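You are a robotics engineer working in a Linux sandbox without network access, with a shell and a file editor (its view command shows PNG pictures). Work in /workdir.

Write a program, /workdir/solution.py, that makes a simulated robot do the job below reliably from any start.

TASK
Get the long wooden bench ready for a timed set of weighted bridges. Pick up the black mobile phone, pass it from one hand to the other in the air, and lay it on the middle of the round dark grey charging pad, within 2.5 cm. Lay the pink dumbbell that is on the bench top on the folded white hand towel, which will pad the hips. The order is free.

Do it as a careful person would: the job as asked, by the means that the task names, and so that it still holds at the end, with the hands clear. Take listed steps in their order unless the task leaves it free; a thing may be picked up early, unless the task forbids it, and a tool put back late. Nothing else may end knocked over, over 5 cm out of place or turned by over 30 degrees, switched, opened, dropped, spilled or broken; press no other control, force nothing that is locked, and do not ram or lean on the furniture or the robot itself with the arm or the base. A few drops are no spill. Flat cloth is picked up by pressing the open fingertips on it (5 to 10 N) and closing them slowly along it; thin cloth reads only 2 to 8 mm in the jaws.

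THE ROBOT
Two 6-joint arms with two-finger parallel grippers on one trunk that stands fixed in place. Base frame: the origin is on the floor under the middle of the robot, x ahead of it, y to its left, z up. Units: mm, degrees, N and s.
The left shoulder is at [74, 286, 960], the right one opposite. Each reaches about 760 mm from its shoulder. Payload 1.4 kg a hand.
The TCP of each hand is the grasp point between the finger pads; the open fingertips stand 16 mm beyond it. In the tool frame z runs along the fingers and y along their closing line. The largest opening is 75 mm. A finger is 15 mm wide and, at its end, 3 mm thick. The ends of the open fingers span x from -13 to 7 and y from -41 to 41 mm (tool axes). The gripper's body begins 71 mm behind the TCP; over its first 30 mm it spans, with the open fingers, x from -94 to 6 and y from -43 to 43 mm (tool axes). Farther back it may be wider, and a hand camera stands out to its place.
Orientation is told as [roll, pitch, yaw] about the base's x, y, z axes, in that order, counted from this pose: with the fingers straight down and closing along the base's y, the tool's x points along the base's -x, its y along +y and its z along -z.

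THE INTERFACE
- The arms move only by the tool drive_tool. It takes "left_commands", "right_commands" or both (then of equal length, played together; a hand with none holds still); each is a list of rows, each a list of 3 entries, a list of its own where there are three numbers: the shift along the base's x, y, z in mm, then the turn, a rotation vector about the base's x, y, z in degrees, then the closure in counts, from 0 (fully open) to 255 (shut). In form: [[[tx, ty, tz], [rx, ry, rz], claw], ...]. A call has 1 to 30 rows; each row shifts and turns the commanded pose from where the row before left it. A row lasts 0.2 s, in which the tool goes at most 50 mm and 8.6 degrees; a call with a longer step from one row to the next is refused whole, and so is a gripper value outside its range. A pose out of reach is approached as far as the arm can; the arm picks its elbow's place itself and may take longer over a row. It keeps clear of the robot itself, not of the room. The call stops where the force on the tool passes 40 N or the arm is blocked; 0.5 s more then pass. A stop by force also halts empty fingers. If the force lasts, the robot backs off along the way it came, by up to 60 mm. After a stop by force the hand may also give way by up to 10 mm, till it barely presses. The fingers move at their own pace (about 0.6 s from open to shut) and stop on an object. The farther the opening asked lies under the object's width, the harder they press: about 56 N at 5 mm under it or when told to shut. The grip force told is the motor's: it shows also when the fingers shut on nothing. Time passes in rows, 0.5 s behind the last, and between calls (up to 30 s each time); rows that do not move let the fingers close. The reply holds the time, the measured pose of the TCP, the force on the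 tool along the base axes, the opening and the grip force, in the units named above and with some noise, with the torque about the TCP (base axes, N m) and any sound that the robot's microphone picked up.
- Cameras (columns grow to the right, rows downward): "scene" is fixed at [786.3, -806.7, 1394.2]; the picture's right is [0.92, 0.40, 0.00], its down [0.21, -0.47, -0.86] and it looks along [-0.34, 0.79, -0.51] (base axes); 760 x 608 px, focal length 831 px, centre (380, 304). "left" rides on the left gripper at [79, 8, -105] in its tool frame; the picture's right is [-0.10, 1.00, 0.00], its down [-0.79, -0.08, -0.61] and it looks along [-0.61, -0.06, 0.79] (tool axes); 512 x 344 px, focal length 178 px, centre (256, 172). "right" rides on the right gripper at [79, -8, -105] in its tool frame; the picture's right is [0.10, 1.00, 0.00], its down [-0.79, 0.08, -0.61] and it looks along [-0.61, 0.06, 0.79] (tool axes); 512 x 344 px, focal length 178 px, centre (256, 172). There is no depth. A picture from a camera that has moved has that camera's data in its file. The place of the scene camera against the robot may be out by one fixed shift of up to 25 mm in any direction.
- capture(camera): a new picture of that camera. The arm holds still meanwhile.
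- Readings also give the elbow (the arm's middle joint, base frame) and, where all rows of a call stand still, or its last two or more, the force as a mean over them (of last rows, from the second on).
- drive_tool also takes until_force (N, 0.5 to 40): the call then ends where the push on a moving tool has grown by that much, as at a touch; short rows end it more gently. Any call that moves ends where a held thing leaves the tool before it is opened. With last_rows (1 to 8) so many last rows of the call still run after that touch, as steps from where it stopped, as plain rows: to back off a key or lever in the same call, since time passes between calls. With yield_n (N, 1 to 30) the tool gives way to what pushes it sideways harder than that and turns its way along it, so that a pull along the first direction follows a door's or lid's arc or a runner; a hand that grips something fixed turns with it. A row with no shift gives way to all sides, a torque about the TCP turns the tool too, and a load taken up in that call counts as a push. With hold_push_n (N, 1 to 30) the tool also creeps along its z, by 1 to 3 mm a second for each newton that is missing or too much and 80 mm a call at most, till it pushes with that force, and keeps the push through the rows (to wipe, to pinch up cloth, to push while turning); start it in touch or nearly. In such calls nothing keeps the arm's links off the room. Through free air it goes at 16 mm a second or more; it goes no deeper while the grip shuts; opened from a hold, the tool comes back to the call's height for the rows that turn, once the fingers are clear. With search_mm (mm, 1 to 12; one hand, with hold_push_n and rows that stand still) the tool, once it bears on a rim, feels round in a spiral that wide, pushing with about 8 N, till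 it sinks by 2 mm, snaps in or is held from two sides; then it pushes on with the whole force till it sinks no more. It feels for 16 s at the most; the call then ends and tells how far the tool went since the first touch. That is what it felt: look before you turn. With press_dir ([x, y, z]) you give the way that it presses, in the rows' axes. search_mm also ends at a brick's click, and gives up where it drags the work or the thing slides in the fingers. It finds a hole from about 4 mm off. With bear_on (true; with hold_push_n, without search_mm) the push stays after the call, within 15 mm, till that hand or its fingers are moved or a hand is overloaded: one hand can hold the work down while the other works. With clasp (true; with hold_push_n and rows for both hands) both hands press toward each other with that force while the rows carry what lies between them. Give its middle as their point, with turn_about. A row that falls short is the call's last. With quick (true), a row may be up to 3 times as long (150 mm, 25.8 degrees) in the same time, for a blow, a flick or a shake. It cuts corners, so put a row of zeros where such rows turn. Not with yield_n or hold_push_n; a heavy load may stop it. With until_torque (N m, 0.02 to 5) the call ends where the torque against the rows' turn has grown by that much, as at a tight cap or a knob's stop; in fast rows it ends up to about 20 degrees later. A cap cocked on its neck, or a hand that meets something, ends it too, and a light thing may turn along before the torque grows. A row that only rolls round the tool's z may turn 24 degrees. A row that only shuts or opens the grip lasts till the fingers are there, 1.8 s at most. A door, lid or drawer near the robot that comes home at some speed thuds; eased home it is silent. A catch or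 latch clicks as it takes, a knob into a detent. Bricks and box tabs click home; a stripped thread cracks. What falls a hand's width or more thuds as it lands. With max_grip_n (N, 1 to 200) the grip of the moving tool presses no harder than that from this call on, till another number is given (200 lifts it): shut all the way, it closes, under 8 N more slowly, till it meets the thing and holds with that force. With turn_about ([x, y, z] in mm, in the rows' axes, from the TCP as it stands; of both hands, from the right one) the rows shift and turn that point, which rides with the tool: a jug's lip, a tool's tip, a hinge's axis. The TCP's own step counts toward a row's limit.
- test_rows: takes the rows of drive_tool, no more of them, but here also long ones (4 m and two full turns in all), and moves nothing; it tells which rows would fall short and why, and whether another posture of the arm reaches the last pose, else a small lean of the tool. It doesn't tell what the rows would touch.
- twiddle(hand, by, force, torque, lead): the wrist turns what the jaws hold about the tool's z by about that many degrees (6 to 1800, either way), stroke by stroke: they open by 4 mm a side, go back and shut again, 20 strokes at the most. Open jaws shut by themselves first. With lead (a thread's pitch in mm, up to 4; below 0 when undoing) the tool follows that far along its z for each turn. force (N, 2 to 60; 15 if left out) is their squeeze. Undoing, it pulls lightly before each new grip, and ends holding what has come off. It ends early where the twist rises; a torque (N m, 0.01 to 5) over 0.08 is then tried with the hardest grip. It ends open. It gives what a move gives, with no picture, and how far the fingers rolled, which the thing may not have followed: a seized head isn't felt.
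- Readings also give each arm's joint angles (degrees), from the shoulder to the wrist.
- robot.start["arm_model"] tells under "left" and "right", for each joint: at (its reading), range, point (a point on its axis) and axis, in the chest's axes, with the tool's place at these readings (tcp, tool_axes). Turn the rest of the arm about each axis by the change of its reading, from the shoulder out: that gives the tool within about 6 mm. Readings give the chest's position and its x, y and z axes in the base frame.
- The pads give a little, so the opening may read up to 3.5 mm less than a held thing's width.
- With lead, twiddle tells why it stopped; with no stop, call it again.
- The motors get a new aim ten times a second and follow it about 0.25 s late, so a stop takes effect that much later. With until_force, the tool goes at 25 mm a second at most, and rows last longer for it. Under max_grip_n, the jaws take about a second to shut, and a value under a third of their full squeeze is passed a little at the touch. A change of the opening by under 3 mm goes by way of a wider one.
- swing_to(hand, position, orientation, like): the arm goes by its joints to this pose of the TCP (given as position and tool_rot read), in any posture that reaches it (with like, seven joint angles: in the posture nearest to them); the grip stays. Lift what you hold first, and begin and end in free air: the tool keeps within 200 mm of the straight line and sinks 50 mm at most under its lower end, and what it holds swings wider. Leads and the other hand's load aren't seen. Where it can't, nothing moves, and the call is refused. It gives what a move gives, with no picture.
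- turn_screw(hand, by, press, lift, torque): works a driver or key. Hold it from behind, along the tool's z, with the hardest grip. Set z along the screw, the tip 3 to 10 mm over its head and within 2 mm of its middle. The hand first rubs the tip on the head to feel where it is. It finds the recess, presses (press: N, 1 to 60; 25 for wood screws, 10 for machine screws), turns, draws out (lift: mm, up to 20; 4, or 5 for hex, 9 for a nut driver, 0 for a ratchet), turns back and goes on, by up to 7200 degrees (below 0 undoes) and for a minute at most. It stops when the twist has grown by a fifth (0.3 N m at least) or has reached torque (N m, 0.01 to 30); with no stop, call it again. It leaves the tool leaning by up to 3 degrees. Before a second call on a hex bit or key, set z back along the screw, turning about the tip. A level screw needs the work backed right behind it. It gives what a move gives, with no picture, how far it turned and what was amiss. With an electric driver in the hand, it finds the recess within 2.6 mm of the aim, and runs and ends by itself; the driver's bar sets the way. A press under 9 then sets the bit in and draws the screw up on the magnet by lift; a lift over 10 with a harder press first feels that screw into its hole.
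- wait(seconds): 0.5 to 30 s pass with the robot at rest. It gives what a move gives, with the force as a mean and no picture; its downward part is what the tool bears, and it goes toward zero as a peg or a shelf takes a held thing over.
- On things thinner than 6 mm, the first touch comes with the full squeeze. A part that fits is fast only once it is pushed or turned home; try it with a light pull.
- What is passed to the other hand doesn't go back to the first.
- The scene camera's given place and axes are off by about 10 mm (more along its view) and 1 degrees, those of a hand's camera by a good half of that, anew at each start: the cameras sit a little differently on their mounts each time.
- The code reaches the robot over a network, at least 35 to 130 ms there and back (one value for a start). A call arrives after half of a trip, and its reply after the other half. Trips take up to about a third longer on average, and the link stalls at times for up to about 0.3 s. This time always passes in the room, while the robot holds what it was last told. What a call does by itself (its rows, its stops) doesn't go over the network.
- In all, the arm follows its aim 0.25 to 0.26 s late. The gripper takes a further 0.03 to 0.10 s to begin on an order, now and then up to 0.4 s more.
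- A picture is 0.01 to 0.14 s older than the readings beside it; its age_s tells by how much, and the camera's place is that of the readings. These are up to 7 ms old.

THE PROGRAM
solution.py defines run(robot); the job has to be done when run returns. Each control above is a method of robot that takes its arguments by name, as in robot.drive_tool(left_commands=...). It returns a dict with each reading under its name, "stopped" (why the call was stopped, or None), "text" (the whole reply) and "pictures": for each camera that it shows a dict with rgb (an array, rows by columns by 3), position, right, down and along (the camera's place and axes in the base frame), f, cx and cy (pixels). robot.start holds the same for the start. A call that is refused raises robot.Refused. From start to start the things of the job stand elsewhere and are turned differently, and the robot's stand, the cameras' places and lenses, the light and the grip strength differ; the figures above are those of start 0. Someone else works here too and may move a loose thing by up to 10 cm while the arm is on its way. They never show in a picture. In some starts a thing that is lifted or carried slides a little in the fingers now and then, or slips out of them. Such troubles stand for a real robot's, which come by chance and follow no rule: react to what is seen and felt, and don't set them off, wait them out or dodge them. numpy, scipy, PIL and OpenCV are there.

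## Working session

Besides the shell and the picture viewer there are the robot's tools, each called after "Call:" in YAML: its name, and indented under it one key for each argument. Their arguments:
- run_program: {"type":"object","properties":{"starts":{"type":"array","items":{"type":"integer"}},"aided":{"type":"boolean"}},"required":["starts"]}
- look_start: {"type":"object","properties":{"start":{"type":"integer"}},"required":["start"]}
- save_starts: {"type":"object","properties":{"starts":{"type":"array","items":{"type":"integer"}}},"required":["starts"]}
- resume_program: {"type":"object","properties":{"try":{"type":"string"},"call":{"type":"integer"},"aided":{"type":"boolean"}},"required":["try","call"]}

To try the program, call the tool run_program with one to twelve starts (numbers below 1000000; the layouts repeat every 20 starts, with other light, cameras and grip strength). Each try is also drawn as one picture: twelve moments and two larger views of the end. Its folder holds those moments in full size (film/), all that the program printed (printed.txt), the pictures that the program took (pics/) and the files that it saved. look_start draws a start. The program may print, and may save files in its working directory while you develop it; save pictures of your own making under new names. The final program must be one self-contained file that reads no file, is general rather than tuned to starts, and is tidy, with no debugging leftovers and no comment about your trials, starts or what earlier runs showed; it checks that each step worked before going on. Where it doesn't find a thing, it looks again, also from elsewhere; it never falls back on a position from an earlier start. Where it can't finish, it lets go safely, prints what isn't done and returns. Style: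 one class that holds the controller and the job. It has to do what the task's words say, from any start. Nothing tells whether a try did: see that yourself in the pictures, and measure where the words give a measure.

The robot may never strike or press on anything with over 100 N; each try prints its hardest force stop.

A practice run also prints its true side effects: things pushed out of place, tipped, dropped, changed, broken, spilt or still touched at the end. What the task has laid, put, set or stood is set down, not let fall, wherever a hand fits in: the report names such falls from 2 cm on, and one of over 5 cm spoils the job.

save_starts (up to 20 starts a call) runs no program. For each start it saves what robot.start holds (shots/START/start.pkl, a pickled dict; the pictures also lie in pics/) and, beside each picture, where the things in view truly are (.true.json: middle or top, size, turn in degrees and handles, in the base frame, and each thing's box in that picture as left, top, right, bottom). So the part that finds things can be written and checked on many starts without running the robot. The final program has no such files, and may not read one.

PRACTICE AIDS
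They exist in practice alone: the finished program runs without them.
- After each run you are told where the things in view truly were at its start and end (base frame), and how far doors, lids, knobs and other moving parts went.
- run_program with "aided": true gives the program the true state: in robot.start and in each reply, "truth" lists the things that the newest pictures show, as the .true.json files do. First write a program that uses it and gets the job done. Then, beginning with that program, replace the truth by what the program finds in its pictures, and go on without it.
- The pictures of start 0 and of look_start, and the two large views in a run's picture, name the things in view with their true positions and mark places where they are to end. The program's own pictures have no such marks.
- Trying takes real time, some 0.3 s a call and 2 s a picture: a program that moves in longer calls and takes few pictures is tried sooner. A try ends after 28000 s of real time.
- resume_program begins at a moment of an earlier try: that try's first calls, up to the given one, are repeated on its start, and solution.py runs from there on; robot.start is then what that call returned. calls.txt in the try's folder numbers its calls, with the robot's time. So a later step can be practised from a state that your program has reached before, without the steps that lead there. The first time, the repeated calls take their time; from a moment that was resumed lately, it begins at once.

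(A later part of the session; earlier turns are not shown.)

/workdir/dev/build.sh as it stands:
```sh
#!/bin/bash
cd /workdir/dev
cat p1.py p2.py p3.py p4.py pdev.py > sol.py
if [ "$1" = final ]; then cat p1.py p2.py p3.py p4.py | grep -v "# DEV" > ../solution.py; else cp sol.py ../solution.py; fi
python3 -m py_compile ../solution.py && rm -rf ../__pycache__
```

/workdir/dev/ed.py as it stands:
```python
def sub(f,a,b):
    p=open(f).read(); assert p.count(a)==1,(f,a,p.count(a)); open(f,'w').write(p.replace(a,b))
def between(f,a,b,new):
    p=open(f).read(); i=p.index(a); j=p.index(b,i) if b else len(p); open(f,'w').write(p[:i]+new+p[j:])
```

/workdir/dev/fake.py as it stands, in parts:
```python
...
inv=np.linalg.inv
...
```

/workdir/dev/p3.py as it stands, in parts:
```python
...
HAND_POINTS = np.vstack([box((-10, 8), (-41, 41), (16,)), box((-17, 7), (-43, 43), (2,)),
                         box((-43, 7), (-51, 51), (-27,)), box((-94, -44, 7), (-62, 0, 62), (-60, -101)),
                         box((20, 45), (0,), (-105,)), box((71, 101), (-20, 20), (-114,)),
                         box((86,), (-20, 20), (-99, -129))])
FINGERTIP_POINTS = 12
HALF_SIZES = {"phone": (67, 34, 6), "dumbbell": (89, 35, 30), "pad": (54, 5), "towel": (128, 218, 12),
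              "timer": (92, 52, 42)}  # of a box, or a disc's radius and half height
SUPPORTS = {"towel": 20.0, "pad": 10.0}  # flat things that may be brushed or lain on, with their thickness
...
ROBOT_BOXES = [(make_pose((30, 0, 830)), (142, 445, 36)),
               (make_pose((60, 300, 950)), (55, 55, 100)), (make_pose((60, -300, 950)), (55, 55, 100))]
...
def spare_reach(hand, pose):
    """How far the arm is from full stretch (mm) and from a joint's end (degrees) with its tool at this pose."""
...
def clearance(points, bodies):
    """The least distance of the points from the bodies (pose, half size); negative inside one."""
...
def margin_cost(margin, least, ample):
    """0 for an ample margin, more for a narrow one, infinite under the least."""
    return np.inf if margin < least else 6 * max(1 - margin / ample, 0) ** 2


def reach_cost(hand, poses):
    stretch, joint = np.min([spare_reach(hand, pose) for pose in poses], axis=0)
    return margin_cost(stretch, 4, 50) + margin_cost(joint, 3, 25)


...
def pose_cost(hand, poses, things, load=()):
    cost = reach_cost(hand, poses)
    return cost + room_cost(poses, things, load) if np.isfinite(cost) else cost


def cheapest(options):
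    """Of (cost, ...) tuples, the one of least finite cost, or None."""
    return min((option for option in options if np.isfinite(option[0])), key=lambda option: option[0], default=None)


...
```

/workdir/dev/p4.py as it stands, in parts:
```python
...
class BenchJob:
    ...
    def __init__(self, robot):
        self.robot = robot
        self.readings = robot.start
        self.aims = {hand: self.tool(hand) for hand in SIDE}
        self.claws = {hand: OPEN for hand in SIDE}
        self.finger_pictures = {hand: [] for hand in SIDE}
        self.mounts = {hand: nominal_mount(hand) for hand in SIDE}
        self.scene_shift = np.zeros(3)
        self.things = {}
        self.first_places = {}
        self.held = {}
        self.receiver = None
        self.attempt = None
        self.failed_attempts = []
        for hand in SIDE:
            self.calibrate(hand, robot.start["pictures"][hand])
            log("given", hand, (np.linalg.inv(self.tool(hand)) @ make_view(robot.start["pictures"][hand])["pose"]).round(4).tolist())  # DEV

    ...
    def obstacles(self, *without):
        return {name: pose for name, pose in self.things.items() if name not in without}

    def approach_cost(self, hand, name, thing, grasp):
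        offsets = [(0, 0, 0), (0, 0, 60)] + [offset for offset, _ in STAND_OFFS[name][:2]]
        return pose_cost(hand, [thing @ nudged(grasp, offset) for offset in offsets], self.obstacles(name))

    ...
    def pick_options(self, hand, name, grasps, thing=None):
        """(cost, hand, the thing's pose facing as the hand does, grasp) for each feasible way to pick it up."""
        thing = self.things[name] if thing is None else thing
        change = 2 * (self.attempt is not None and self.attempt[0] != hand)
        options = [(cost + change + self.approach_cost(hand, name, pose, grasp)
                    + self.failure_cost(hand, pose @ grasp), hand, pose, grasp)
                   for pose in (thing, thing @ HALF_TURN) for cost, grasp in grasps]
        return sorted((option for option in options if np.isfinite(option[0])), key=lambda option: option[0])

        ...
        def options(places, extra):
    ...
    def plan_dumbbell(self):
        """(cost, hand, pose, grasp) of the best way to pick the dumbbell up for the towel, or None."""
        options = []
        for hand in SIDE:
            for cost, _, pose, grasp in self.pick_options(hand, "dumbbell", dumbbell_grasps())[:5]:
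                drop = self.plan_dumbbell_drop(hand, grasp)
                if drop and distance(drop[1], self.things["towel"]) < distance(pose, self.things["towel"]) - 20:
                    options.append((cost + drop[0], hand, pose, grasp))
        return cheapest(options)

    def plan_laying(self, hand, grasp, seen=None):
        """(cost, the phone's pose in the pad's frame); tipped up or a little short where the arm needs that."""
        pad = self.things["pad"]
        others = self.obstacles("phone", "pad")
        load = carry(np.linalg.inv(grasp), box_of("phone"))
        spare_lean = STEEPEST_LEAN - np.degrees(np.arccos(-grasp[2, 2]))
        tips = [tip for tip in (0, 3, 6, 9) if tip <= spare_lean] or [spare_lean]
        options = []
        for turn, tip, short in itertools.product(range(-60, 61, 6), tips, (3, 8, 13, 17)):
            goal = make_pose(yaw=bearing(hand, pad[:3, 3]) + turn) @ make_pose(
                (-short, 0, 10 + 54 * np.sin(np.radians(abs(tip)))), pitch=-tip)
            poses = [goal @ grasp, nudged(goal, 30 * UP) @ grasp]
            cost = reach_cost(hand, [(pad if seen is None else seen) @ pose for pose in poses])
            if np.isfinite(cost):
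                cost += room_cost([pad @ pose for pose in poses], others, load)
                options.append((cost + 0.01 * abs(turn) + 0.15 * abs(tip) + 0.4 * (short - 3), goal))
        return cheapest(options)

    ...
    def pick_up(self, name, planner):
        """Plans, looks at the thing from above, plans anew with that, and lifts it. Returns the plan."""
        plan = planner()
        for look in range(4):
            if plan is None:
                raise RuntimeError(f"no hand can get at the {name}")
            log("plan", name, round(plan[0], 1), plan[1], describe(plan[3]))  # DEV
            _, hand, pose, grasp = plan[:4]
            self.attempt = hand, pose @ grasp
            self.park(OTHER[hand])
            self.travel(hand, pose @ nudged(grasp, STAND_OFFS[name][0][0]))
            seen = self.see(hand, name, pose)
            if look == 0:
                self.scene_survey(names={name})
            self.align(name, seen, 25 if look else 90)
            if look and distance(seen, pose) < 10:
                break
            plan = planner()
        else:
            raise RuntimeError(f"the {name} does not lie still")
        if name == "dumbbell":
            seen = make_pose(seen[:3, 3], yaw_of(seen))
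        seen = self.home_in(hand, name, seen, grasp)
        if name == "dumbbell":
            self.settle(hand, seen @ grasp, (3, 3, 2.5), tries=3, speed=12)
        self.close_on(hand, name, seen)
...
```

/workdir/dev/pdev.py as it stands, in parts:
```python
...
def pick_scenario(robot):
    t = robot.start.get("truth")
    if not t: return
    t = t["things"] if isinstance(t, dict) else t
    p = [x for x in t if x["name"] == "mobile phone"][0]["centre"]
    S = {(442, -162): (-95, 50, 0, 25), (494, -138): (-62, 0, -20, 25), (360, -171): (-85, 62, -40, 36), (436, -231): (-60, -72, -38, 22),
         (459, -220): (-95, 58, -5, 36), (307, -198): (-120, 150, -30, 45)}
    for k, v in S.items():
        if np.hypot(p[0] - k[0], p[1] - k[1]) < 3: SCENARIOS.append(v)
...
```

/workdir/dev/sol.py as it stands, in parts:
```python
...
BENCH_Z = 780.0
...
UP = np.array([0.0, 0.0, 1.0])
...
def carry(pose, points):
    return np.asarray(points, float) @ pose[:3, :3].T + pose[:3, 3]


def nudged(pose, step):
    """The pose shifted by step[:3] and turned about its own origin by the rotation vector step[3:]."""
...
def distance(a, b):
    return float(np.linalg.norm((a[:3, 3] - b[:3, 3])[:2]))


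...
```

Call:
run_program:
  starts: [3,10,35]
  aided: true

```text
start 3: the program ran to its end; ended at 228 s after 148 calls; force stops 0; side effects: none; picture: runs/013_start3/film.png
truly, at the start (base frame, mm): mobile phone middle [442.0, -162.0, 785.0], turned 0.0 degrees; charging pad top [630.0, -30.0, 790.0], turned 0.0 degrees; dumbbell middle [376.0, -19.0, 810.0], turned -156.0 degrees; hand towel middle [560.0, 270.0, 791.0]; trainer plunger middle [610.0, -480.0, 833.0], slid to -0.0 (shut 0.0, open 15.0); finger press trainer middle [610.0, -480.0, 797.0], turned 0.0 degrees; phone reset key middle [495.0, -148.0, 790.0], slid to -0.0 (shut 0.0, open 1.0); phone start key middle [495.0, -176.0, 790.0], slid to -0.0 (shut 0.0, open 1.0); timer dial middle [640.0, -320.0, 855.0], turned to -0.0 degrees (shut -45.0, open 45.0); middle bench drawer middle [503.0, -380.0, 649.0], slid to 0.0 (shut 0.0, open 360.0)
truly, at the end (base frame, mm): mobile phone middle [638.0, -29.0, 795.0], turned 156.0 degrees; charging pad top [630.0, -30.0, 790.0], turned 0.0 degrees; dumbbell middle [558.0, 274.0, 823.0], turned -102.0 degrees; hand towel middle [560.0, 270.0, 791.0]; trainer plunger middle [610.0, -480.0, 833.0], slid to -0.0 (shut 0.0, open 15.0); finger press trainer middle [610.0, -480.0, 797.0], turned 0.0 degrees
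truly, parts that move: trainer plunger slides from 0 (shut) to 15 (open) mm: -0 at the start, -0 to -0 on the way, -0 at the end; phone reset key slides from 0 (shut) to 1 (open) mm: -0 at the start, -0 to -0 on the way, -0 at the end; phone start key slides from 0 (shut) to 1 (open) mm: -0 at the start, -0 to -0 on the way, -0 at the end; timer dial turns from -45 (shut) to 45 (open) degrees: -0 at the start, -0 to -0 on the way, -0 at the end; middle bench drawer slides from 0 (shut) to 360 (open) mm: 0 at the start, 0 to 0 on the way, 0 at the end; left bench drawer slides from 0 (shut) to 360 (open) mm: 0 at the start, 0 to 0 on the way, 0 at the end; timer start key slides from 0 (shut) to 2 (open) mm: -0 at the start, -0 to -0 on the way, -0 at the end; timer reset key slides from 0 (shut) to 2 (open) mm: -0 at the start, -0 to -0 on the way, -0 at the end
Trouble: scenario.
Done.

start 10: the program ran to its end; ended at 204 s after 133 calls; force stops 0; side effects: none; picture: runs/013_start10/film.png
truly, at the start (base frame, mm): mobile phone middle [494.0, -138.0, 785.0], turned 0.0 degrees; charging pad top [630.0, -30.0, 790.0], turned 0.0 degrees; dumbbell middle [357.0, -11.0, 810.0], turned -80.0 degrees; hand towel middle [560.0, 270.0, 791.0]; trainer plunger middle [610.0, -480.0, 833.0], slid to -0.0 (shut 0.0, open 15.0); finger press trainer middle [610.0, -480.0, 797.0], turned 0.0 degrees; left bench drawer middle [503.0, 150.0, 649.0], slid to 0.0 (shut 0.0, open 360.0); timer dial middle [640.0, -320.0, 855.0], turned to -0.0 degrees (shut -45.0, open 45.0); middle bench drawer middle [503.0, -380.0, 649.0], slid to 0.0 (shut 0.0, open 360.0); phone reset key middle [547.0, -124.0, 790.0], slid to -0.0 (shut 0.0, open 1.0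); timer reset key middle [635.0, -262.0, 844.0], slid to -0.0 (shut 0.0, open 2.0); charging pad middle [630.0, -30.0, 785.0], turned 0.0 degrees
truly, at the end (base frame, mm): mobile phone middle [637.0, -33.0, 795.0], turned 157.0 degrees; charging pad top [630.0, -30.0, 790.0], turned 0.0 degrees; dumbbell middle [555.0, 260.0, 823.0], turned 2.0 degrees; hand towel middle [560.0, 270.0, 791.0]; trainer plunger middle [610.0, -480.0, 833.0], slid to -0.0 (shut 0.0, open 15.0); finger press trainer middle [610.0, -480.0, 797.0], turned 0.0 degrees; middle bench drawer middle [503.0, -380.0, 649.0], slid to 0.0 (shut 0.0, open 360.0)
truly, parts that move: trainer plunger slides from 0 (shut) to 15 (open) mm: -0 at the start, -0 to -0 on the way, -0 at the end; left bench drawer slides from 0 (shut) to 360 (open) mm: 0 at the start, 0 to 0 on the way, 0 at the end; timer dial turns from -45 (shut) to 45 (open) degrees: -0 at the start, -0 to -0 on the way, -0 at the end; middle bench drawer slides from 0 (shut) to 360 (open) mm: 0 at the start, 0 to 0 on the way, 0 at the end; phone reset key slides from 0 (shut) to 1 (open) mm: -0 at the start, -0 to -0 on the way, -0 at the end; timer reset key slides from 0 (shut) to 2 (open) mm: -0 at the start, -0 to -0 on the way, -0 at the end; phone start key slides from 0 (shut) to 1 (open) mm: -0 at the start, -0 to -0 on the way, -0 at the end; timer start key slides from 0 (shut) to 2 (open) mm: -0 at the start, -0 to -0 on the way, -0 at the end
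Trouble: scenario.
Done.

start 35: the program ran to its end; ended at 370 s after 252 calls; force stops 0; side effects: none; picture: runs/013_start35/film.png
truly, at the start (base frame, mm): mobile phone middle [360.0, -171.0, 785.0], turned 0.0 degrees; charging pad top [630.0, -30.0, 790.0], turned 0.0 degrees; dumbbell middle [438.0, -53.0, 810.0], turned -171.0 degrees; hand towel middle [560.0, 270.0, 791.0]; phone reset key middle [413.0, -157.0, 790.0], slid to -0.0 (shut 0.0, open 1.0); phone start key middle [413.0, -185.0, 790.0], slid to -0.0 (shut 0.0, open 1.0); timer start key middle [635.0, -212.0, 844.0], slid to -0.0 (shut 0.0, open 2.0); timer reset key middle [635.0, -262.0, 844.0], slid to -0.0 (shut 0.0, open 2.0); charging pad middle [630.0, -30.0, 785.0], turned 0.0 degrees; timer dial middle [640.0, -320.0, 855.0], turned to -0.0 degrees (shut -45.0, open 45.0); interval timer middle [645.0, -270.0, 811.0], turned -90.0 degrees; left bench drawer middle [503.0, 150.0, 649.0], slid to 0.0 (shut 0.0, open 360.0)
truly, at the end (base frame, mm): mobile phone middle [628.0, -29.0, 795.0], turned 156.0 degrees; charging pad top [630.0, -30.0, 790.0], turned 0.0 degrees; dumbbell middle [552.0, 276.0, 823.0], turned -106.0 degrees; hand towel middle [560.0, 270.0, 791.0]; trainer plunger middle [610.0, -480.0, 833.0], slid to -0.0 (shut 0.0, open 15.0); finger press trainer middle [610.0, -480.0, 797.0], turned 0.0 degrees; phone reset key middle [574.0, -21.0, 800.0], slid to -0.0 (shut 0.0, open 1.0); phone start key middle [586.0, 5.0, 800.0], slid to -0.0 (shut 0.0, open 1.0); middle bench drawer middle [503.0, -380.0, 649.0], slid to 0.0 (shut 0.0, open 360.0); timer dial middle [640.0, -320.0, 855.0], turned to -0.0 degrees (shut -45.0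, open 45.0)
truly, parts that move: phone reset key slides from 0 (shut) to 1 (open) mm: -0 at the start, -0 to -0 on the way, -0 at the end; phone start key slides from 0 (shut) to 1 (open) mm: -0 at the start, -0 to -0 on the way, -0 at the end; timer start key slides from 0 (shut) to 2 (open) mm: -0 at the start, -0 to -0 on the way, -0 at the end; timer reset key slides from 0 (shut) to 2 (open) mm: -0 at the start, -0 to -0 on the way, -0 at the end; timer dial turns from -45 (shut) to 45 (open) degrees: -0 at the start, -0 to -0 on the way, -0 at the end; left bench drawer slides from 0 (shut) to 360 (open) mm: 0 at the start, 0 to 0 on the way, 0 at the end; trainer plunger slides from 0 (shut) to 15 (open) mm: -0 at the start, -0 to -0 on the way, -0 at the end; middle bench drawer slides from 0 (shut) to 360 (open) mm: 0 at the start, 0 to 0 on the way, 0 at the end
Trouble: the right hand does not get into line with the phone.
Trouble: scenario.
Done.
```

```bash
cd /workdir; for s in 3 10 35; do echo == $s; sed -n '/## Trouble: scenario/,$p' runs/013_start$s/log.txt | grep -v '^  ' | cut -c1-140 | head -22; done; echo; grep -B44 -m1 'into line' runs/013_start35/log.txt | cut -c1-140 | head -44
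```

```text
== 3
## Trouble: scenario.
found #23 phone [ 554.   12.  785. -177.] dumbbell [565. 259. 830.  78.] pad [641. -35. 785.   0.] towel [566. 264. 791.   1.] timer [ 658. 
plan phone 12.0 left [-54.    0.   12.2   0.  -42.    0. ]
seen #24 l phone [ 546.8   14.8  799.4   -0.1    5.9 -179.9] tool in it [  82.9    7.4   87.1   -0.6  -35.6 -177.3] 
found #25 phone [ 554.   12.  785. -177.]
plan phone 14.0 left [-54.    0.   12.2   0.  -42.    0. ]
seen #26 l phone [ 548.1   15.9  799.9   -0.1    6.  -179.6] tool in it [ 87.6   1.6  76.2   1.  -35.7 179.6] 
seen #27 l phone [ 547.7   16.2  798.1   -0.3    5.9 -179.1] tool in it [ 65.5  -0.1  53.1  -0.4 -42.1 179.5] 
seen #28 l phone [ 547.8   14.4  797.6   -0.5    6.  -179. ] tool in it [  51.6   -1.9   30.4   -0.5  -42.4 -179.6] 
seen #29 l phone [ 547.9   12.5  797.6   -0.4    6.  -179.2] tool in it [  52.    -1.2   30.3   -0.2  -42.3 -179.7] 
seen #30 l phone [ 547.9   11.6  797.2   -0.2    5.8 -179. ] tool in it [  49.4   -0.5   17.1    0.3  -43.3 -179.9] 
seen #31 l phone [ 547.8   11.   798.6   -0.3    6.2 -179.6] tool in it [  58.    -0.6   23.9   -0.2  -40.3 -179.3] 
seen #32 l phone [ 547.8   12.4  798.6   -0.3    6.1 -179.5] tool in it [ 56.6   0.8  27.8   0.1 -41.7 179.6] 
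seen #33 l phone [ 547.8   13.7  797.5   -0.7    5.9 -178.7] tool in it [ 51.8   0.9  14.4  -0.6 -42.5 179.8] 
seen #34 l phone [ 543.7   18.3  861.6   -2.4    3.9 -178.6] tool in it [ 51.6  -0.2  14.5  -0.9 -42.4 179.6] 
laying 0.2 [-2.7  1.2 10. ] [  0.    0.  -24.1] (np.float64(51.00760009519644), np.float64(60.062926987316224))
seen #35 l phone [597.5 -17.3 878.7   0.4  -0.1 155.9] tool in it [ 51.7  -0.3  14.5  -0.9 -42.5 179.6] 
seen #35 l pad [642.5 -31.1 785.4   3.    0.2  10.2] tool in it [-84.7  56.5 104.7  -4.8 -44.2 -32.1] (0.97, 1.0)
laying 1.0 [-2.7  1.2 10. ] [  0.    0.  -23.6] (np.float64(37.402965523002194), np.float64(56.95334254860212))
seen #36 l phone [625.3 -28.3 851.2  -1.8  -1.8 156. ] tool in it [ 51.7  -0.2  14.3  -0.8 -42.5 179.5] 
seen #36 l pad [639.8 -32.1 787.1   3.3  -0.   -4.2] tool in it [-62.9  24.4  78.8  -2.6 -41.8 -19.2] (0.9, 1.0)
laying 0.6 [-2.7  1.2 10. ] [  0.    0.  -23.8] (np.float64(42.00128971926301), np.float64(58.22850877945383))
== 10
## Trouble: scenario.
found #23 phone [575. -39. 785. 161.] dumbbell [564. 240. 830.   2.] pad [638. -41. 785.   0.] towel [567. 260. 791.   0.] timer [ 652. -282
plan phone 1.9 left [-54.    0.   12.5   0.  -39.    0. ]
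seen #24 l phone [567.8 -42.8 802.7  -2.3   7.5 159. ] tool in it [  84.4   -8.9   85.7   -3.1  -31.  -176.7] 
found #25 phone [575. -39. 785. 161.]
plan phone 2.0 left [-54.    0.   12.5   0.  -39.    0. ]
seen #26 l phone [568.7 -43.3 802.1  -2.7   7.7 159.3] tool in it [  83.8   -4.4   84.8   -3.2  -31.4 -178.4] 
seen #27 l phone [570.5 -40.6 802.6  -2.8   7.8 159.4] tool in it [ 69.8   2.4  46.2   0.2 -38.3 179.6] 
seen #28 l phone [571.4 -39.7 802.7  -2.6   7.8 159.4] tool in it [ 64.4   0.2  54.2   0.2 -39.4 180. ] 
seen #29 l phone [570.6 -40.4 801.6  -2.6   7.8 159.4] tool in it [  53.1   -1.    30.3   -0.1  -38.9 -179.9] 
seen #30 l phone [570.4 -41.1 801.7  -2.9   8.  159.5] tool in it [ 53.7   0.5  12.   -0.4 -38.9 180. ] 
seen #31 l phone [567.  -37.1 867.1  -3.1   6.1 159.8] tool in it [ 53.5  -0.3  11.9  -0.  -38.8 179.3] 
laying 0.8 [-2.7  1.3 12.8] [  0.   -3.  -24.9] (np.float64(48.29212459066764), np.float64(59.17972036603634))
seen #32 l phone [588.5 -23.9 872.1  -0.1   2.3 154.7] tool in it [ 53.6  -0.1  11.8  -0.  -38.9 179.6] 
seen #32 l pad [638.8 -38.5 790.5  -0.8   1.2  -1.9] tool in it [-102.1   33.2   89.7    1.7  -42.   -25. ] (0.98, 0.84)
laying 1.0 [-2.7  1.2 12.8] [  0.   -3.  -24.3] (np.float64(42.663177827676805), np.float64(58.556560285240394))
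seen #33 l phone [620.9 -30.3 861.7   0.9   2.2 155.7] tool in it [ 53.6  -0.2  11.8  -0.1 -39.  179.5] 
seen #33 l pad [637.  -35.6 791.8  -0.1   1.3   5.9] tool in it [-63.7  34.3  78.3  -0.2 -42.3 -30.6] (0.99, 0.97)
laying 0.9 [-2.7  1.2 12.8] [ -0.   -3.  -24.2] (np.float64(44.46836262049436), np.float64(59.304480582284086))
seen #34 l phone [625.8 -29.9 837.2   0.8   0.9 155.9] tool in it [ 53.6  -0.3  11.7  -0.1 -39.  179.4] 
seen #34 l pad [636.2 -35.7 792.6  -2.8   0.3  -5.6] tool in it [-62.   19.5  56.1   2.4 -39.3 -20.6] (0.99, 0.97)
laying 0.6 [-2.7  1.2 10. ] [  0.    0.  -24.2] (np.float64(41.591716043432314), np.float64(58.63652113193795))
== 35
## Trouble: scenario.
found #53 phone [583.  -6. 785. 141.] dumbbell [570. 263. 830.  75.] pad [649. -40. 785.   0.] towel [ 577.  263.  791. -179.] timer [ 666. 
plan phone 15.1 left [-54.    0.   12.5   0.  -39.    0. ]
seen #54 l phone [564.4  17.1 806.6   0.4  -0.  140. ] tool in it [  70.3    7.8   72.7    0.6  -39.  -178.4] 
found #55 phone [583.  -6. 785. 141.]
plan phone 14.0 left [-54.    0.   12.5   0.  -39.    0. ]
seen #56 l phone [566.   20.7 808.7   0.6   0.  140.4] tool in it [ 91.6   8.5  56.    0.6 -37.6 178.7] 
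seen #57 l phone [565.6  20.9 807.    0.2   0.  140.4] tool in it [  66.3   -1.    54.2   -0.5  -39.1 -179.8] 
seen #58 l phone [564.8  19.8 806.9   0.2   0.1 140.1] tool in it [  53.5   -1.8   29.6   -0.4  -39.2 -179.4] 
seen #59 l phone [564.6  20.  806.6   0.3  -0.  140.2] tool in it [ 54.2   0.5  27.5   0.4 -38.9 179.7] 
seen #60 l phone [565.2  20.5 806.4   0.7   0.1 140.2] tool in it [ 53.3   1.1  13.5   0.8 -39.1 179.5] 
seen #61 l phone [559.2  23.  857.6   1.2  -2.  140.4] tool in it [ 52.6   0.1  13.3   0.9 -39.1 179.1] 
laying 0.1 [-2.8  1.2 10. ] [  0.    0.  -22.8] (np.float64(52.008057864044474), np.float64(61.06710281346304))
seen #62 l phone [592.2   2.9 875.8   0.3  -0.1 157.8] tool in it [ 53.    0.2  13.4   1.1 -39.1 179. ] 
seen #62 l pad [634.8 -39.5 793.2  -4.4   0.1 -38.5] tool in it [-110.8  -15.6   95.     6.4  -40.2   11.9] (1.0, 0.62)
laying 0.8 [-2.7  1.2 12.8] [  0.   -3.  -24.6] (np.float64(44.50186201331161), np.float64(59.649651502150185))
seen #63 l phone [593.4 -15.2 879.9   3.9   1.  155.3] tool in it [ 53.2   0.1  13.4   1.1 -39.  179. ] 
seen #63 l pad [634.  -38.8 791.9  -3.8   3.   -2.3] tool in it [-95.7  36.7  98.3   2.2 -41.3 -24.3] (1.0, 0.75)
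laying 0.8 [-2.7  1.2 12.8] [  0.   -3.  -24.6] (np.float64(45.32043163409526), np.float64(59.775083535292296))
seen #64 l phone [620.1 -26.5 864.5   4.9   1.9 155.7] tool in it [ 53.    0.2  13.4   1.  -39.2 179.2] 
seen #64 l pad [634.4 -37.2 793.1  -3.4   2.7  -2.2] tool in it [-67.7  26.3  81.6   0.1 -42.3 -22.6] (0.98, 0.75)
laying 0.7 [-2.7  1.2 12.8] [  0.   -3.  -24.4] (np.float64(46.14692972118371), np.float64(60.09436129549981))

seen #17 r phone [ 363.  -152.4  799.2    1.7   -4.9    2.4] tool in it [-51.9  -0.5  28.7  -0.  -26.9   0.1] 
  105.8 r [ 2.  1. -5.  0. -0. -0.] at [ 311.2 -154.7  822. ] [  2. -32.   1.] F [-3. -2.  1.] w 75.0 0.0 
  106.7 r [  1.  -0. -14.  -0.   0.  -0.] at [ 315.5 -152.4  813.8] [  3. -33.   1.] F [ 0. -1.  5.] w 75.0 0.0 
  107.5 r [-3. -3. -6. -0.  1. -0.] at [ 315.4 -152.4  813.3] [  3. -32.   1.] F [-0. -0.  2.] w 75.0 0.0  right hand out of reach, approach
seen #18 r phone [ 362.2 -153.2  798.4    1.7   -4.9    2.3] tool in it [-45.3   3.3  18.8   0.6 -27.6  -0.2] 
  108.7 r [-6. -4. 11. -1.  1. -0.] at [ 308.3 -156.5  820. ] [  2. -32.   2.] F [ 1.  2. -1.] w 75.0 0.0 
  109.5 r [ 2.  0.  4.  0. -0. -0.] at [ 308.9 -157.7  822.6] [  2. -32.   2.] F [ 1.  1. -3.] w 75.0 0.0 
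  110.4 r [ 1.  1.  1.  0. -0. -0.] at [ 308.6 -157.9  823.1] [  2. -32.   2.] F [-1. -0. -2.] w 75.0 0.0 
seen #19 r phone [ 363.9 -153.7  798.9    1.6   -5.     2.1] tool in it [-53.1  -1.4  29.   -0.3 -26.5   0.3] 
  111.7 r [ 3.  2. -5.  0. -0. -0.] at [ 314.1 -153.8  823.5] [  3. -33.   1.] F [-1. -1.  0.] w 75.0 0.0 
  112.6 r [-2. -2. -5. -1.  1.  0.] at [ 312.3 -155.5  819.1] [  2. -32.   1.] F [ 1. -0.  2.] w 75.0 0.0 
  113.5 r [  1.  -0. -12.  -0.   0.   0.] at [ 313.8 -154.9  813. ] [  2. -32.   1.] F [1. 0. 3.] w 75.0 0.1  right hand out of reach, appro
seen #20 r phone [ 362.3 -153.6  798.2    1.8   -5.     2.3] tool in it [-47.    1.2  18.9   0.1 -27.2  -0.3] 
  114.7 r [-4. -2. 11. -0.  0.  0.] at [ 308.7 -158.5  818.7] [  2. -31.   2.] F [ 2.  2. -1.] w 75.0 0.1 
  115.5 r [ 1.  2.  5.  0. -1. -0.] at [ 308.8 -157.5  822.4] [  2. -32.   2.] F [ 2.  1. -0.] w 75.0 0.1 
seen #21 r phone [ 363.2 -152.6  799.1    1.7   -5.     2.2] tool in it [-52.3  -1.9  28.   -0.3 -26.6   0.3] 
  116.7 r [ 3.  2. -4.  0. -0. -0.] at [ 313.6 -154.7  823.4] [  2. -33.   1.] F [-2. -2.  2.] w 75.0 0.1 
  117.5 r [-2. -1. -5. -0.  1.  0.] at [ 311.4 -155.1  818.4] [  2. -32.   1.] F [-2. -1.  2.] w 75.0 0.0 
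  118.4 r [  1.   0. -11.   0.   0.   0.] at [ 313.  -154.4  812.7] [  2. -32.   1.] F [-0.  0.  2.] w 75.0 0.1  right hand out of reach, ap
seen #22 r phone [ 362.2 -153.4  798.4    1.7   -4.9    2.2] tool in it [-47.8   1.5  18.4   0.1 -27.3  -0.1] 
  119.7 r [-3. -2. 11. -0.  0.  0.] at [ 306.3 -158.8  817.7] [  1. -31.   2.] F [-0. -0. -3.] w 75.0 0.1 
  120.5 r [ 4.  2.  6.  1. -1.  0.] at [ 309.2 -157.3  823.1] [  2. -32.   1.] F [-1.  1.  0.] w 75.0 0.1 
  121.4 r [ 1.  1.  1.  0. -0.  0.] at [ 310.1 -155.7  824.3] [  2. -32.   1.] F [-1. -0. -2.] w 75.0 0.0 
seen #23 r phone [ 363.8 -152.8  799.     1.8   -5.1    2.3] tool in it [-51.3   0.2  29.9  -0.1 -26.7   0. ] 
  122.7 r [ 2.  0. -6.  0. -0.  0.] at [ 315.7 -152.2  825.2] [  3. -33.   1.] F [-2.  0.  3.] w 75.0 0.0 
  123.5 r [-4. -3. -7. -1.  1.  0.] at [ 311.1 -155.5  816.7] [  2. -32.   1.] F [-2. -1.  1.] w 75.0 0.1 
  124.4 r [ 2.  0. -9.  0. -0.  0.] at [ 313.7 -155.   814.1] [  2. -32.   2.] F [-0.  1.  2.] w 75.0 0.0  right hand out of reach, approach
seen #24 r phone [ 362.6 -154.4  798.4    1.7   -4.9    2.2] tool in it [-47.4   1.9  19.8   0.3 -27.2   0.3] 
  125.6 r [-3. -2. 10. -0.  0. -0.] at [ 308.4 -157.4  819.9] [  2. -32.   2.] F [ 3.  3. -2.] w 75.0 0.0 
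  126.5 r [ 2.  0.  4.  0. -0. -0.] at [ 308.  -158.9  821.7] [  2. -32.   2.] F [ 1. -1. -4.] w 75.0 0.0 
  127.3 r [ 2.  2.  2.  0. -0. -0.] at [ 308.9 -158.3  823.1] [  2. -31.   2.] F [-1. -1. -2.] w 75.0 0.1 
seen #25 r phone [ 363.7 -153.4  798.9    1.8   -5.     2.3] tool in it [-52.7  -1.8  29.   -0.5 -26.4   0.1] 
  128.6 r [ 3.  2. -5.  0. -1.  0.] at [ 315.4 -154.2  824. ] [  3. -33.   1.] F [-1. -0.  2.] w 75.0 0.0 
  129.4 r [-3. -2. -6. -1.  1.  0.] at [ 312.1 -156.4  818.4] [  2. -32.   1.] F [-4. -2.  1.] w 75.0 0.0 
  130.2 r [  1.   1. -11.  -0.   0.  -0.] at [ 313.  -155.5  812.2] [  2. -32.   1.] F [-0. -0.  1.] w 75.0 0.1  right hand out of reach, ap
seen #26 r phone [ 362.6 -154.3  798.5    1.8   -4.9    2.2] tool in it [-48.3   1.2  17.9   0.1 -27.    0.2] 
  131.6 r [-3. -2. 12. -0. -0. -0.] at [ 308.3 -158.3  818.4] [  2. -31.   2.] F [ 1.  1. -3.] w 75.0 0.1 
  132.5 r [ 2.  1.  6.  0. -0. -0.] at [ 308.5 -158.7  822.7] [  2. -31.   1.] F [-1. -1. -3.] w 75.0 0.0 
  133.3 r [ 2.  2.  1.  0. -1.  0.] at [ 309.6 -157.1  823.9] [  2. -32.   1.] F [ 1. -0. -1.] w 75.0 0.1 
seen #27 r phone [ 363.4 -152.7  799.2    1.8   -5.1    2.3] tool in it [-51.6  -1.3  29.5  -0.2 -26.8  -0.2] 
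  134.6 r [ 2.  2. -5.  0. -0.  0.] at [ 314.5 -154.8  824.5] [  3. -33.   1.] F [-1. -0.  2.] w 75.0 0.1 
  135.5 r [-3. -1. -6. -1.  1.  0.] at [ 313.6 -154.9  820.3] [  2. -33.   2.] F [-2. -2.  3.] w 75.0 0.0 
  136.3 r [ -1.  -0. -13.  -0.   1.  -0.] at [ 313.5 -154.4  812.8] [  2. -32.   2.] F [ 2. -0.  2.] w 75.0 0.1  right hand out of reach, ap
seen #28 r phone [ 361.8 -152.9  798.7    1.7   -4.9    2.4] tool in it [-47.    1.1  18.1   0.1 -27.4   0.2] 
```

```bash
cd /workdir/dev; grep -m1 'out of reach' ../runs/013_start35/log.txt | cut -c100-400; cat > t1.py <<'E'
from ed import *
between('p3.py','def reach_cost(','def cheapest','''def pose_cost(hand, poses, things, load=(), warp=np.eye(4)):
    """How tight these tool poses are for the arm, and for the hand and the points of its load (tool axes).

    The arm's limits apply to the poses as its own readings have them, which is `warp` away from the map.
    """
    stretch, joint = np.min([spare_reach(hand, warp @ pose) for pose in poses], axis=0)
    cost = margin_cost(stretch, 4, 50) + margin_cost(joint, 3, 25)
    if not np.isfinite(cost):
        return cost
    shape = np.vstack([HAND_POINTS, np.reshape(load, (-1, 3))])
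    points = np.array([carry(pose, shape) for pose in poses])
    over_bench = points[:, FINGERTIP_POINTS:len(HAND_POINTS), 2].min() - BENCH_Z
    points = points.reshape(-1, 3)
    gaps = {name: clearance(points, [(pose, HALF_SIZES[name])]) for name, pose in things.items()}
    gaps.update(bench=over_bench, robot=clearance(carry(warp, points), ROBOT_BOXES))
    return cost + max(margin_cost(gap, -np.inf if name in SUPPORTS else 1, 22) for name, gap in gaps.items())


''')
sub('p4.py','''    def approach_cost(self, hand, name, thing, grasp):''','''    def approach_cost(self, hand, name, thing, grasp, warp=np.eye(4)):''')
sub('p4.py','''        return pose_cost(hand, [thing @ nudged(grasp, offset) for offset in offsets], self.obstacles(name))''',
'''        return pose_cost(hand, [thing @ nudged(grasp, offset) for offset in offsets], self.obstacles(name), warp=warp)''')
sub('p4.py','''        thing = self.things[name] if thing is None else thing
''','''        warp = self.warps.get(hand, np.eye(4)) if thing is None else np.eye(4)
        thing = self.things[name] if thing is None else thing
''')
sub('p4.py','''self.approach_cost(hand, name, pose, grasp)
''','''self.approach_cost(hand, name, pose, grasp, warp)
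''')
sub('p4.py','''        self.attempt = None
        self.failed_attempts = []
''','''        self.warps = {}
        self.attempt = None
        self.failed_attempts = []
''')
sub('p4.py','''        plan = planner()
        for look in range(4):''','''        self.warps = {}
        plan = planner()
        for look in range(5):''')
sub('p4.py','''            if look and distance(seen, pose) < 10:
                break
''','''            if hand in self.warps and distance(seen, pose) < 10:
                break
            self.warps[hand] = seen @ np.linalg.inv(self.things[name])
''')
between('p4.py','''            poses = [goal @ grasp, nudged(goal, 30 * UP) @ grasp]''','''        return cheapest(options)

    def laying_options''','''            cost = pose_cost(hand, [pad @ goal @ grasp, pad @ nudged(goal, 30 * UP) @ grasp], others, load, warp)
            options.append((cost + 0.01 * abs(turn) + 0.15 * abs(tip) + 0.4 * (short - 3), goal))
''')
sub('p4.py','''        pad = self.things["pad"]
        others = self.obstacles("phone", "pad")
''','''        pad = self.things["pad"]
        warp = np.eye(4) if seen is None else seen @ np.linalg.inv(pad)
        others = self.obstacles("phone", "pad")
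''')
sub('pdev.py','''(442, -162): (-95, 50, 0, 25), (494, -138): (-62, 0, -20, 25), (360, -171): (-85, 62, -40, 36), ''','''(442, -162): (-75, 52, 0, 36), (494, -138): (-10, -45, 25, 25), (360, -171): (-110, 50, -65, 36), ''')
E
python3 t1.py; ./build.sh; export OMP_NUM_THREADS=1; grep -n "room_cost\|reach_cost" *.py | grep -v "^sol\|^t1"; python3 fake.py 15_15 13_13 6_6 8_8
```

```text
0 0.2  right hand out of reach, approached as far as the arm can: row 1 (row 1: the arm would meet the robot's body; short by 5.0 mm and 0.0 degrees)
15_15 ok 6 29 r>l. t=111 short=0   
13_13 ok 6 4 r!r>l. t=179 short=0  slip:phone:79 moved:phone ['the left hand does not see the dumbbell.']1
6_6 ok 2 32 r>l. t=101 short=0   
8_8 ok 6 8 r>l. t=109 short=0   
4 of 4
```

Call:
run_program:
  starts: [29,34,26,35]
  aided: true

```text
start 29: the program ran to its end; ended at 223 s after 131 calls; force stops 0; side effects: none; picture: runs/014_start29/film.png
truly, at the start (base frame, mm): mobile phone middle [436.0, -231.0, 785.0], turned 0.0 degrees; charging pad top [630.0, -80.0, 790.0], turned 0.0 degrees; dumbbell middle [433.0, -55.0, 810.0], turned -7.0 degrees; hand towel middle [560.0, 220.0, 791.0]; phone start key middle [489.0, -245.0, 790.0], slid to -0.0 (shut 0.0, open 1.0); trainer plunger middle [610.0, -530.0, 833.0], slid to -0.0 (shut 0.0, open 15.0); left bench drawer middle [503.0, 100.0, 649.0], slid to 0.0 (shut 0.0, open 360.0); phone reset key middle [489.0, -217.0, 790.0], slid to -0.0 (shut 0.0, open 1.0); finger press trainer middle [610.0, -530.0, 797.0], turned 0.0 degrees; timer dial middle [640.0, -370.0, 855.0], turned to -0.0 degrees (shut -45.0, open 45.0)
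truly, at the end (base frame, mm): mobile phone middle [633.0, -81.0, 795.0], turned 165.0 degrees; charging pad top [630.0, -80.0, 790.0], turned 0.0 degrees; dumbbell middle [561.0, 220.0, 823.0], turned -59.0 degrees; hand towel middle [560.0, 220.0, 791.0]; trainer plunger middle [610.0, -530.0, 833.0], slid to -0.0 (shut 0.0, open 15.0); finger press trainer middle [610.0, -530.0, 797.0], turned 0.0 degrees; middle bench drawer middle [503.0, -430.0, 649.0], slid to 0.0 (shut 0.0, open 360.0); timer dial middle [640.0, -370.0, 855.0], turned to -0.0 degrees (shut -45.0, open 45.0)
truly, parts that move: phone start key slides from 0 (shut) to 1 (open) mm: -0 at the start, -0 to -0 on the way, -0 at the end; trainer plunger slides from 0 (shut) to 15 (open) mm: -0 at the start, -0 to -0 on the way, -0 at the end; left bench drawer slides from 0 (shut) to 360 (open) mm: 0 at the start, 0 to 0 on the way, 0 at the end; phone reset key slides from 0 (shut) to 1 (open) mm: -0 at the start, -0 to -0 on the way, -0 at the end; timer dial turns from -45 (shut) to 45 (open) degrees: -0 at the start, -0 to -0 on the way, -0 at the end; middle bench drawer slides from 0 (shut) to 360 (open) mm: 0 at the start, 0 to 0 on the way, 0 at the end; timer start key slides from 0 (shut) to 2 (open) mm: -0 at the start, -0 to -0 on the way, -0 at the end; timer reset key slides from 0 (shut) to 2 (open) mm: -0 at the start, -0 to -0 on the way, -0 at the end
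Trouble: scenario.
Done.

start 34: the program ran to its end; ended at 261 s after 149 calls; force stops 0; side effects: none; picture: runs/014_start34/film.png
truly, at the start (base frame, mm): mobile phone middle [459.0, -220.0, 785.0], turned 0.0 degrees; charging pad top [630.0, -80.0, 790.0], turned 0.0 degrees; dumbbell middle [465.0, -88.0, 810.0], turned -22.0 degrees; hand towel middle [560.0, 220.0, 791.0]; trainer plunger middle [610.0, -530.0, 833.0], slid to -0.0 (shut 0.0, open 15.0); left bench drawer middle [503.0, 100.0, 649.0], slid to 0.0 (shut 0.0, open 360.0); finger press trainer middle [610.0, -530.0, 797.0], turned 0.0 degrees; phone start key middle [512.0, -234.0, 790.0], slid to -0.0 (shut 0.0, open 1.0); timer dial middle [640.0, -370.0, 855.0], turned to -0.0 degrees (shut -45.0, open 45.0); middle bench drawer middle [503.0, -430.0, 649.0], slid to 0.0 (shut 0.0, open 360.0); phone reset key middle [512.0, -206.0, 790.0], slid to -0.0 (shut 0.0, open 1.0); charging pad middle [630.0, -80.0, 785.0], turned 0.0 degrees
truly, at the end (base frame, mm): mobile phone middle [633.0, -79.0, 795.0], turned 165.0 degrees; charging pad top [630.0, -80.0, 790.0], turned 0.0 degrees; dumbbell middle [568.0, 233.0, 823.0], turned -59.0 degrees; hand towel middle [560.0, 221.0, 791.0]; trainer plunger middle [610.0, -530.0, 833.0], slid to -0.0 (shut 0.0, open 15.0); finger press trainer middle [610.0, -530.0, 797.0], turned 0.0 degrees; middle bench drawer middle [503.0, -430.0, 649.0], slid to 0.0 (shut 0.0, open 360.0); timer dial middle [640.0, -370.0, 855.0], turned to -0.0 degrees (shut -45.0, open 45.0)
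truly, parts that move: trainer plunger slides from 0 (shut) to 15 (open) mm: -0 at the start, -0 to -0 on the way, -0 at the end; left bench drawer slides from 0 (shut) to 360 (open) mm: 0 at the start, 0 to 0 on the way, 0 at the end; phone start key slides from 0 (shut) to 1 (open) mm: -0 at the start, -0 to -0 on the way, -0 at the end; timer dial turns from -45 (shut) to 45 (open) degrees: -0 at the start, -0 to -0 on the way, -0 at the end; middle bench drawer slides from 0 (shut) to 360 (open) mm: 0 at the start, 0 to 0 on the way, 0 at the end; phone reset key slides from 0 (shut) to 1 (open) mm: -0 at the start, -0 to -0 on the way, -0 at the end; timer start key slides from 0 (shut) to 2 (open) mm: -0 at the start, -0 to -0 on the way, -0 at the end; timer reset key slides from 0 (shut) to 2 (open) mm: -0 at the start, -0 to -0 on the way, -0 at the end
Trouble: scenario.
Done.

start 26: the program ran to its end; ended at 246 s after 142 calls; force stops 0; side effects: none; picture: runs/014_start26/film.png
truly, at the start (base frame, mm): mobile phone middle [307.0, -198.0, 785.0], turned 0.0 degrees; charging pad top [580.0, -30.0, 790.0], turned 0.0 degrees; dumbbell middle [406.0, -8.0, 810.0], turned -10.0 degrees; hand towel middle [510.0, 270.0, 791.0]; phone reset key middle [360.0, -184.0, 790.0], slid to -0.0 (shut 0.0, open 1.0); phone start key middle [360.0, -212.0, 790.0], slid to -0.0 (shut 0.0, open 1.0); timer start key middle [585.0, -212.0, 844.0], slid to -0.0 (shut 0.0, open 2.0); timer reset key middle [585.0, -262.0, 844.0], slid to -0.0 (shut 0.0, open 2.0); charging pad middle [580.0, -30.0, 785.0], turned 0.0 degrees; timer dial middle [590.0, -320.0, 855.0], turned to -0.0 degrees (shut -45.0, open 45.0); interval timer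 middle [595.0, -270.0, 811.0], turned -90.0 degrees; left bench drawer middle [453.0, 150.0, 649.0], slid to 0.0 (shut 0.0, open 360.0); lid middle [750.0, -150.0, 990.0], turned -80.0 degrees
truly, at the end (base frame, mm): mobile phone middle [582.0, -30.0, 795.0], turned -26.0 degrees; charging pad top [580.0, -30.0, 790.0], turned 0.0 degrees; dumbbell middle [505.0, 287.0, 823.0], turned -75.0 degrees; hand towel middle [510.0, 270.0, 791.0]; trainer plunger middle [560.0, -480.0, 833.0], slid to -0.0 (shut 0.0, open 15.0); finger press trainer middle [560.0, -480.0, 797.0], turned 0.0 degrees; timer dial middle [590.0, -320.0, 855.0], turned to -0.0 degrees (shut -45.0, open 45.0); middle bench drawer middle [453.0, -380.0, 649.0], slid to 0.0 (shut 0.0, open 360.0); timer reset key middle [585.0, -262.0, 844.0], slid to -0.0 (shut 0.0, open 2.0)
truly, parts that move: phone reset key slides from 0 (shut) to 1 (open) mm: -0 at the start, -0 to -0 on the way, -0 at the end; phone start key slides from 0 (shut) to 1 (open) mm: -0 at the start, -0 to -0 on the way, -0 at the end; timer start key slides from 0 (shut) to 2 (open) mm: -0 at the start, -0 to -0 on the way, -0 at the end; timer reset key slides from 0 (shut) to 2 (open) mm: -0 at the start, -0 to -0 on the way, -0 at the end; timer dial turns from -45 (shut) to 45 (open) degrees: -0 at the start, -0 to -0 on the way, -0 at the end; left bench drawer slides from 0 (shut) to 360 (open) mm: 0 at the start, 0 to 0 on the way, 0 at the end; trainer plunger slides from 0 (shut) to 15 (open) mm: -0 at the start, -0 to -0 on the way, -0 at the end; middle bench drawer slides from 0 (shut) to 360 (open) mm: 0 at the start, 0 to 0 on the way, 0 at the end
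Trouble: the phone has moved.
Trouble: scenario.
Done.

start 35: the program ran to its end; ended at 408 s after 242 calls; force stops 0; side effects: none; picture: runs/014_start35/film.png
truly, at the start (base frame, mm): mobile phone middle [360.0, -171.0, 785.0], turned 0.0 degrees; charging pad top [630.0, -30.0, 790.0], turned 0.0 degrees; dumbbell middle [438.0, -53.0, 810.0], turned -171.0 degrees; hand towel middle [560.0, 270.0, 791.0]; phone reset key middle [413.0, -157.0, 790.0], slid to -0.0 (shut 0.0, open 1.0); phone start key middle [413.0, -185.0, 790.0], slid to -0.0 (shut 0.0, open 1.0); timer start key middle [635.0, -212.0, 844.0], slid to -0.0 (shut 0.0, open 2.0); timer reset key middle [635.0, -262.0, 844.0], slid to -0.0 (shut 0.0, open 2.0); charging pad middle [630.0, -30.0, 785.0], turned 0.0 degrees; timer dial middle [640.0, -320.0, 855.0], turned to -0.0 degrees (shut -45.0, open 45.0); interval timer middle [645.0, -270.0, 811.0], turned -90.0 degrees; left bench drawer middle [503.0, 150.0, 649.0], slid to 0.0 (shut 0.0, open 360.0)
truly, at the end (base frame, mm): mobile phone middle [633.0, -29.0, 795.0], turned 156.0 degrees; charging pad top [630.0, -30.0, 790.0], turned 0.0 degrees; dumbbell middle [547.0, 275.0, 823.0], turned 120.0 degrees; hand towel middle [561.0, 268.0, 791.0]
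truly, parts that move: phone reset key slides from 0 (shut) to 1 (open) mm: -0 at the start, -0 to -0 on the way, -0 at the end; phone start key slides from 0 (shut) to 1 (open) mm: -0 at the start, -0 to -0 on the way, -0 at the end; timer start key slides from 0 (shut) to 2 (open) mm: -0 at the start, -0 to -0 on the way, -0 at the end; timer reset key slides from 0 (shut) to 2 (open) mm: -0 at the start, -0 to -0 on the way, -0 at the end; timer dial turns from -45 (shut) to 45 (open) degrees: -0 at the start, -0 to -0 on the way, -0 at the end; left bench drawer slides from 0 (shut) to 360 (open) mm: 0 at the start, 0 to 0 on the way, 0 at the end; trainer plunger slides from 0 (shut) to 15 (open) mm: -0 at the start, -0 to -0 on the way, -0 at the end; middle bench drawer slides from 0 (shut) to 360 (open) mm: 0 at the start, 0 to 0 on the way, 0 at the end
Trouble: scenario.
Trouble: no hand can get at the phone.
Done.
```

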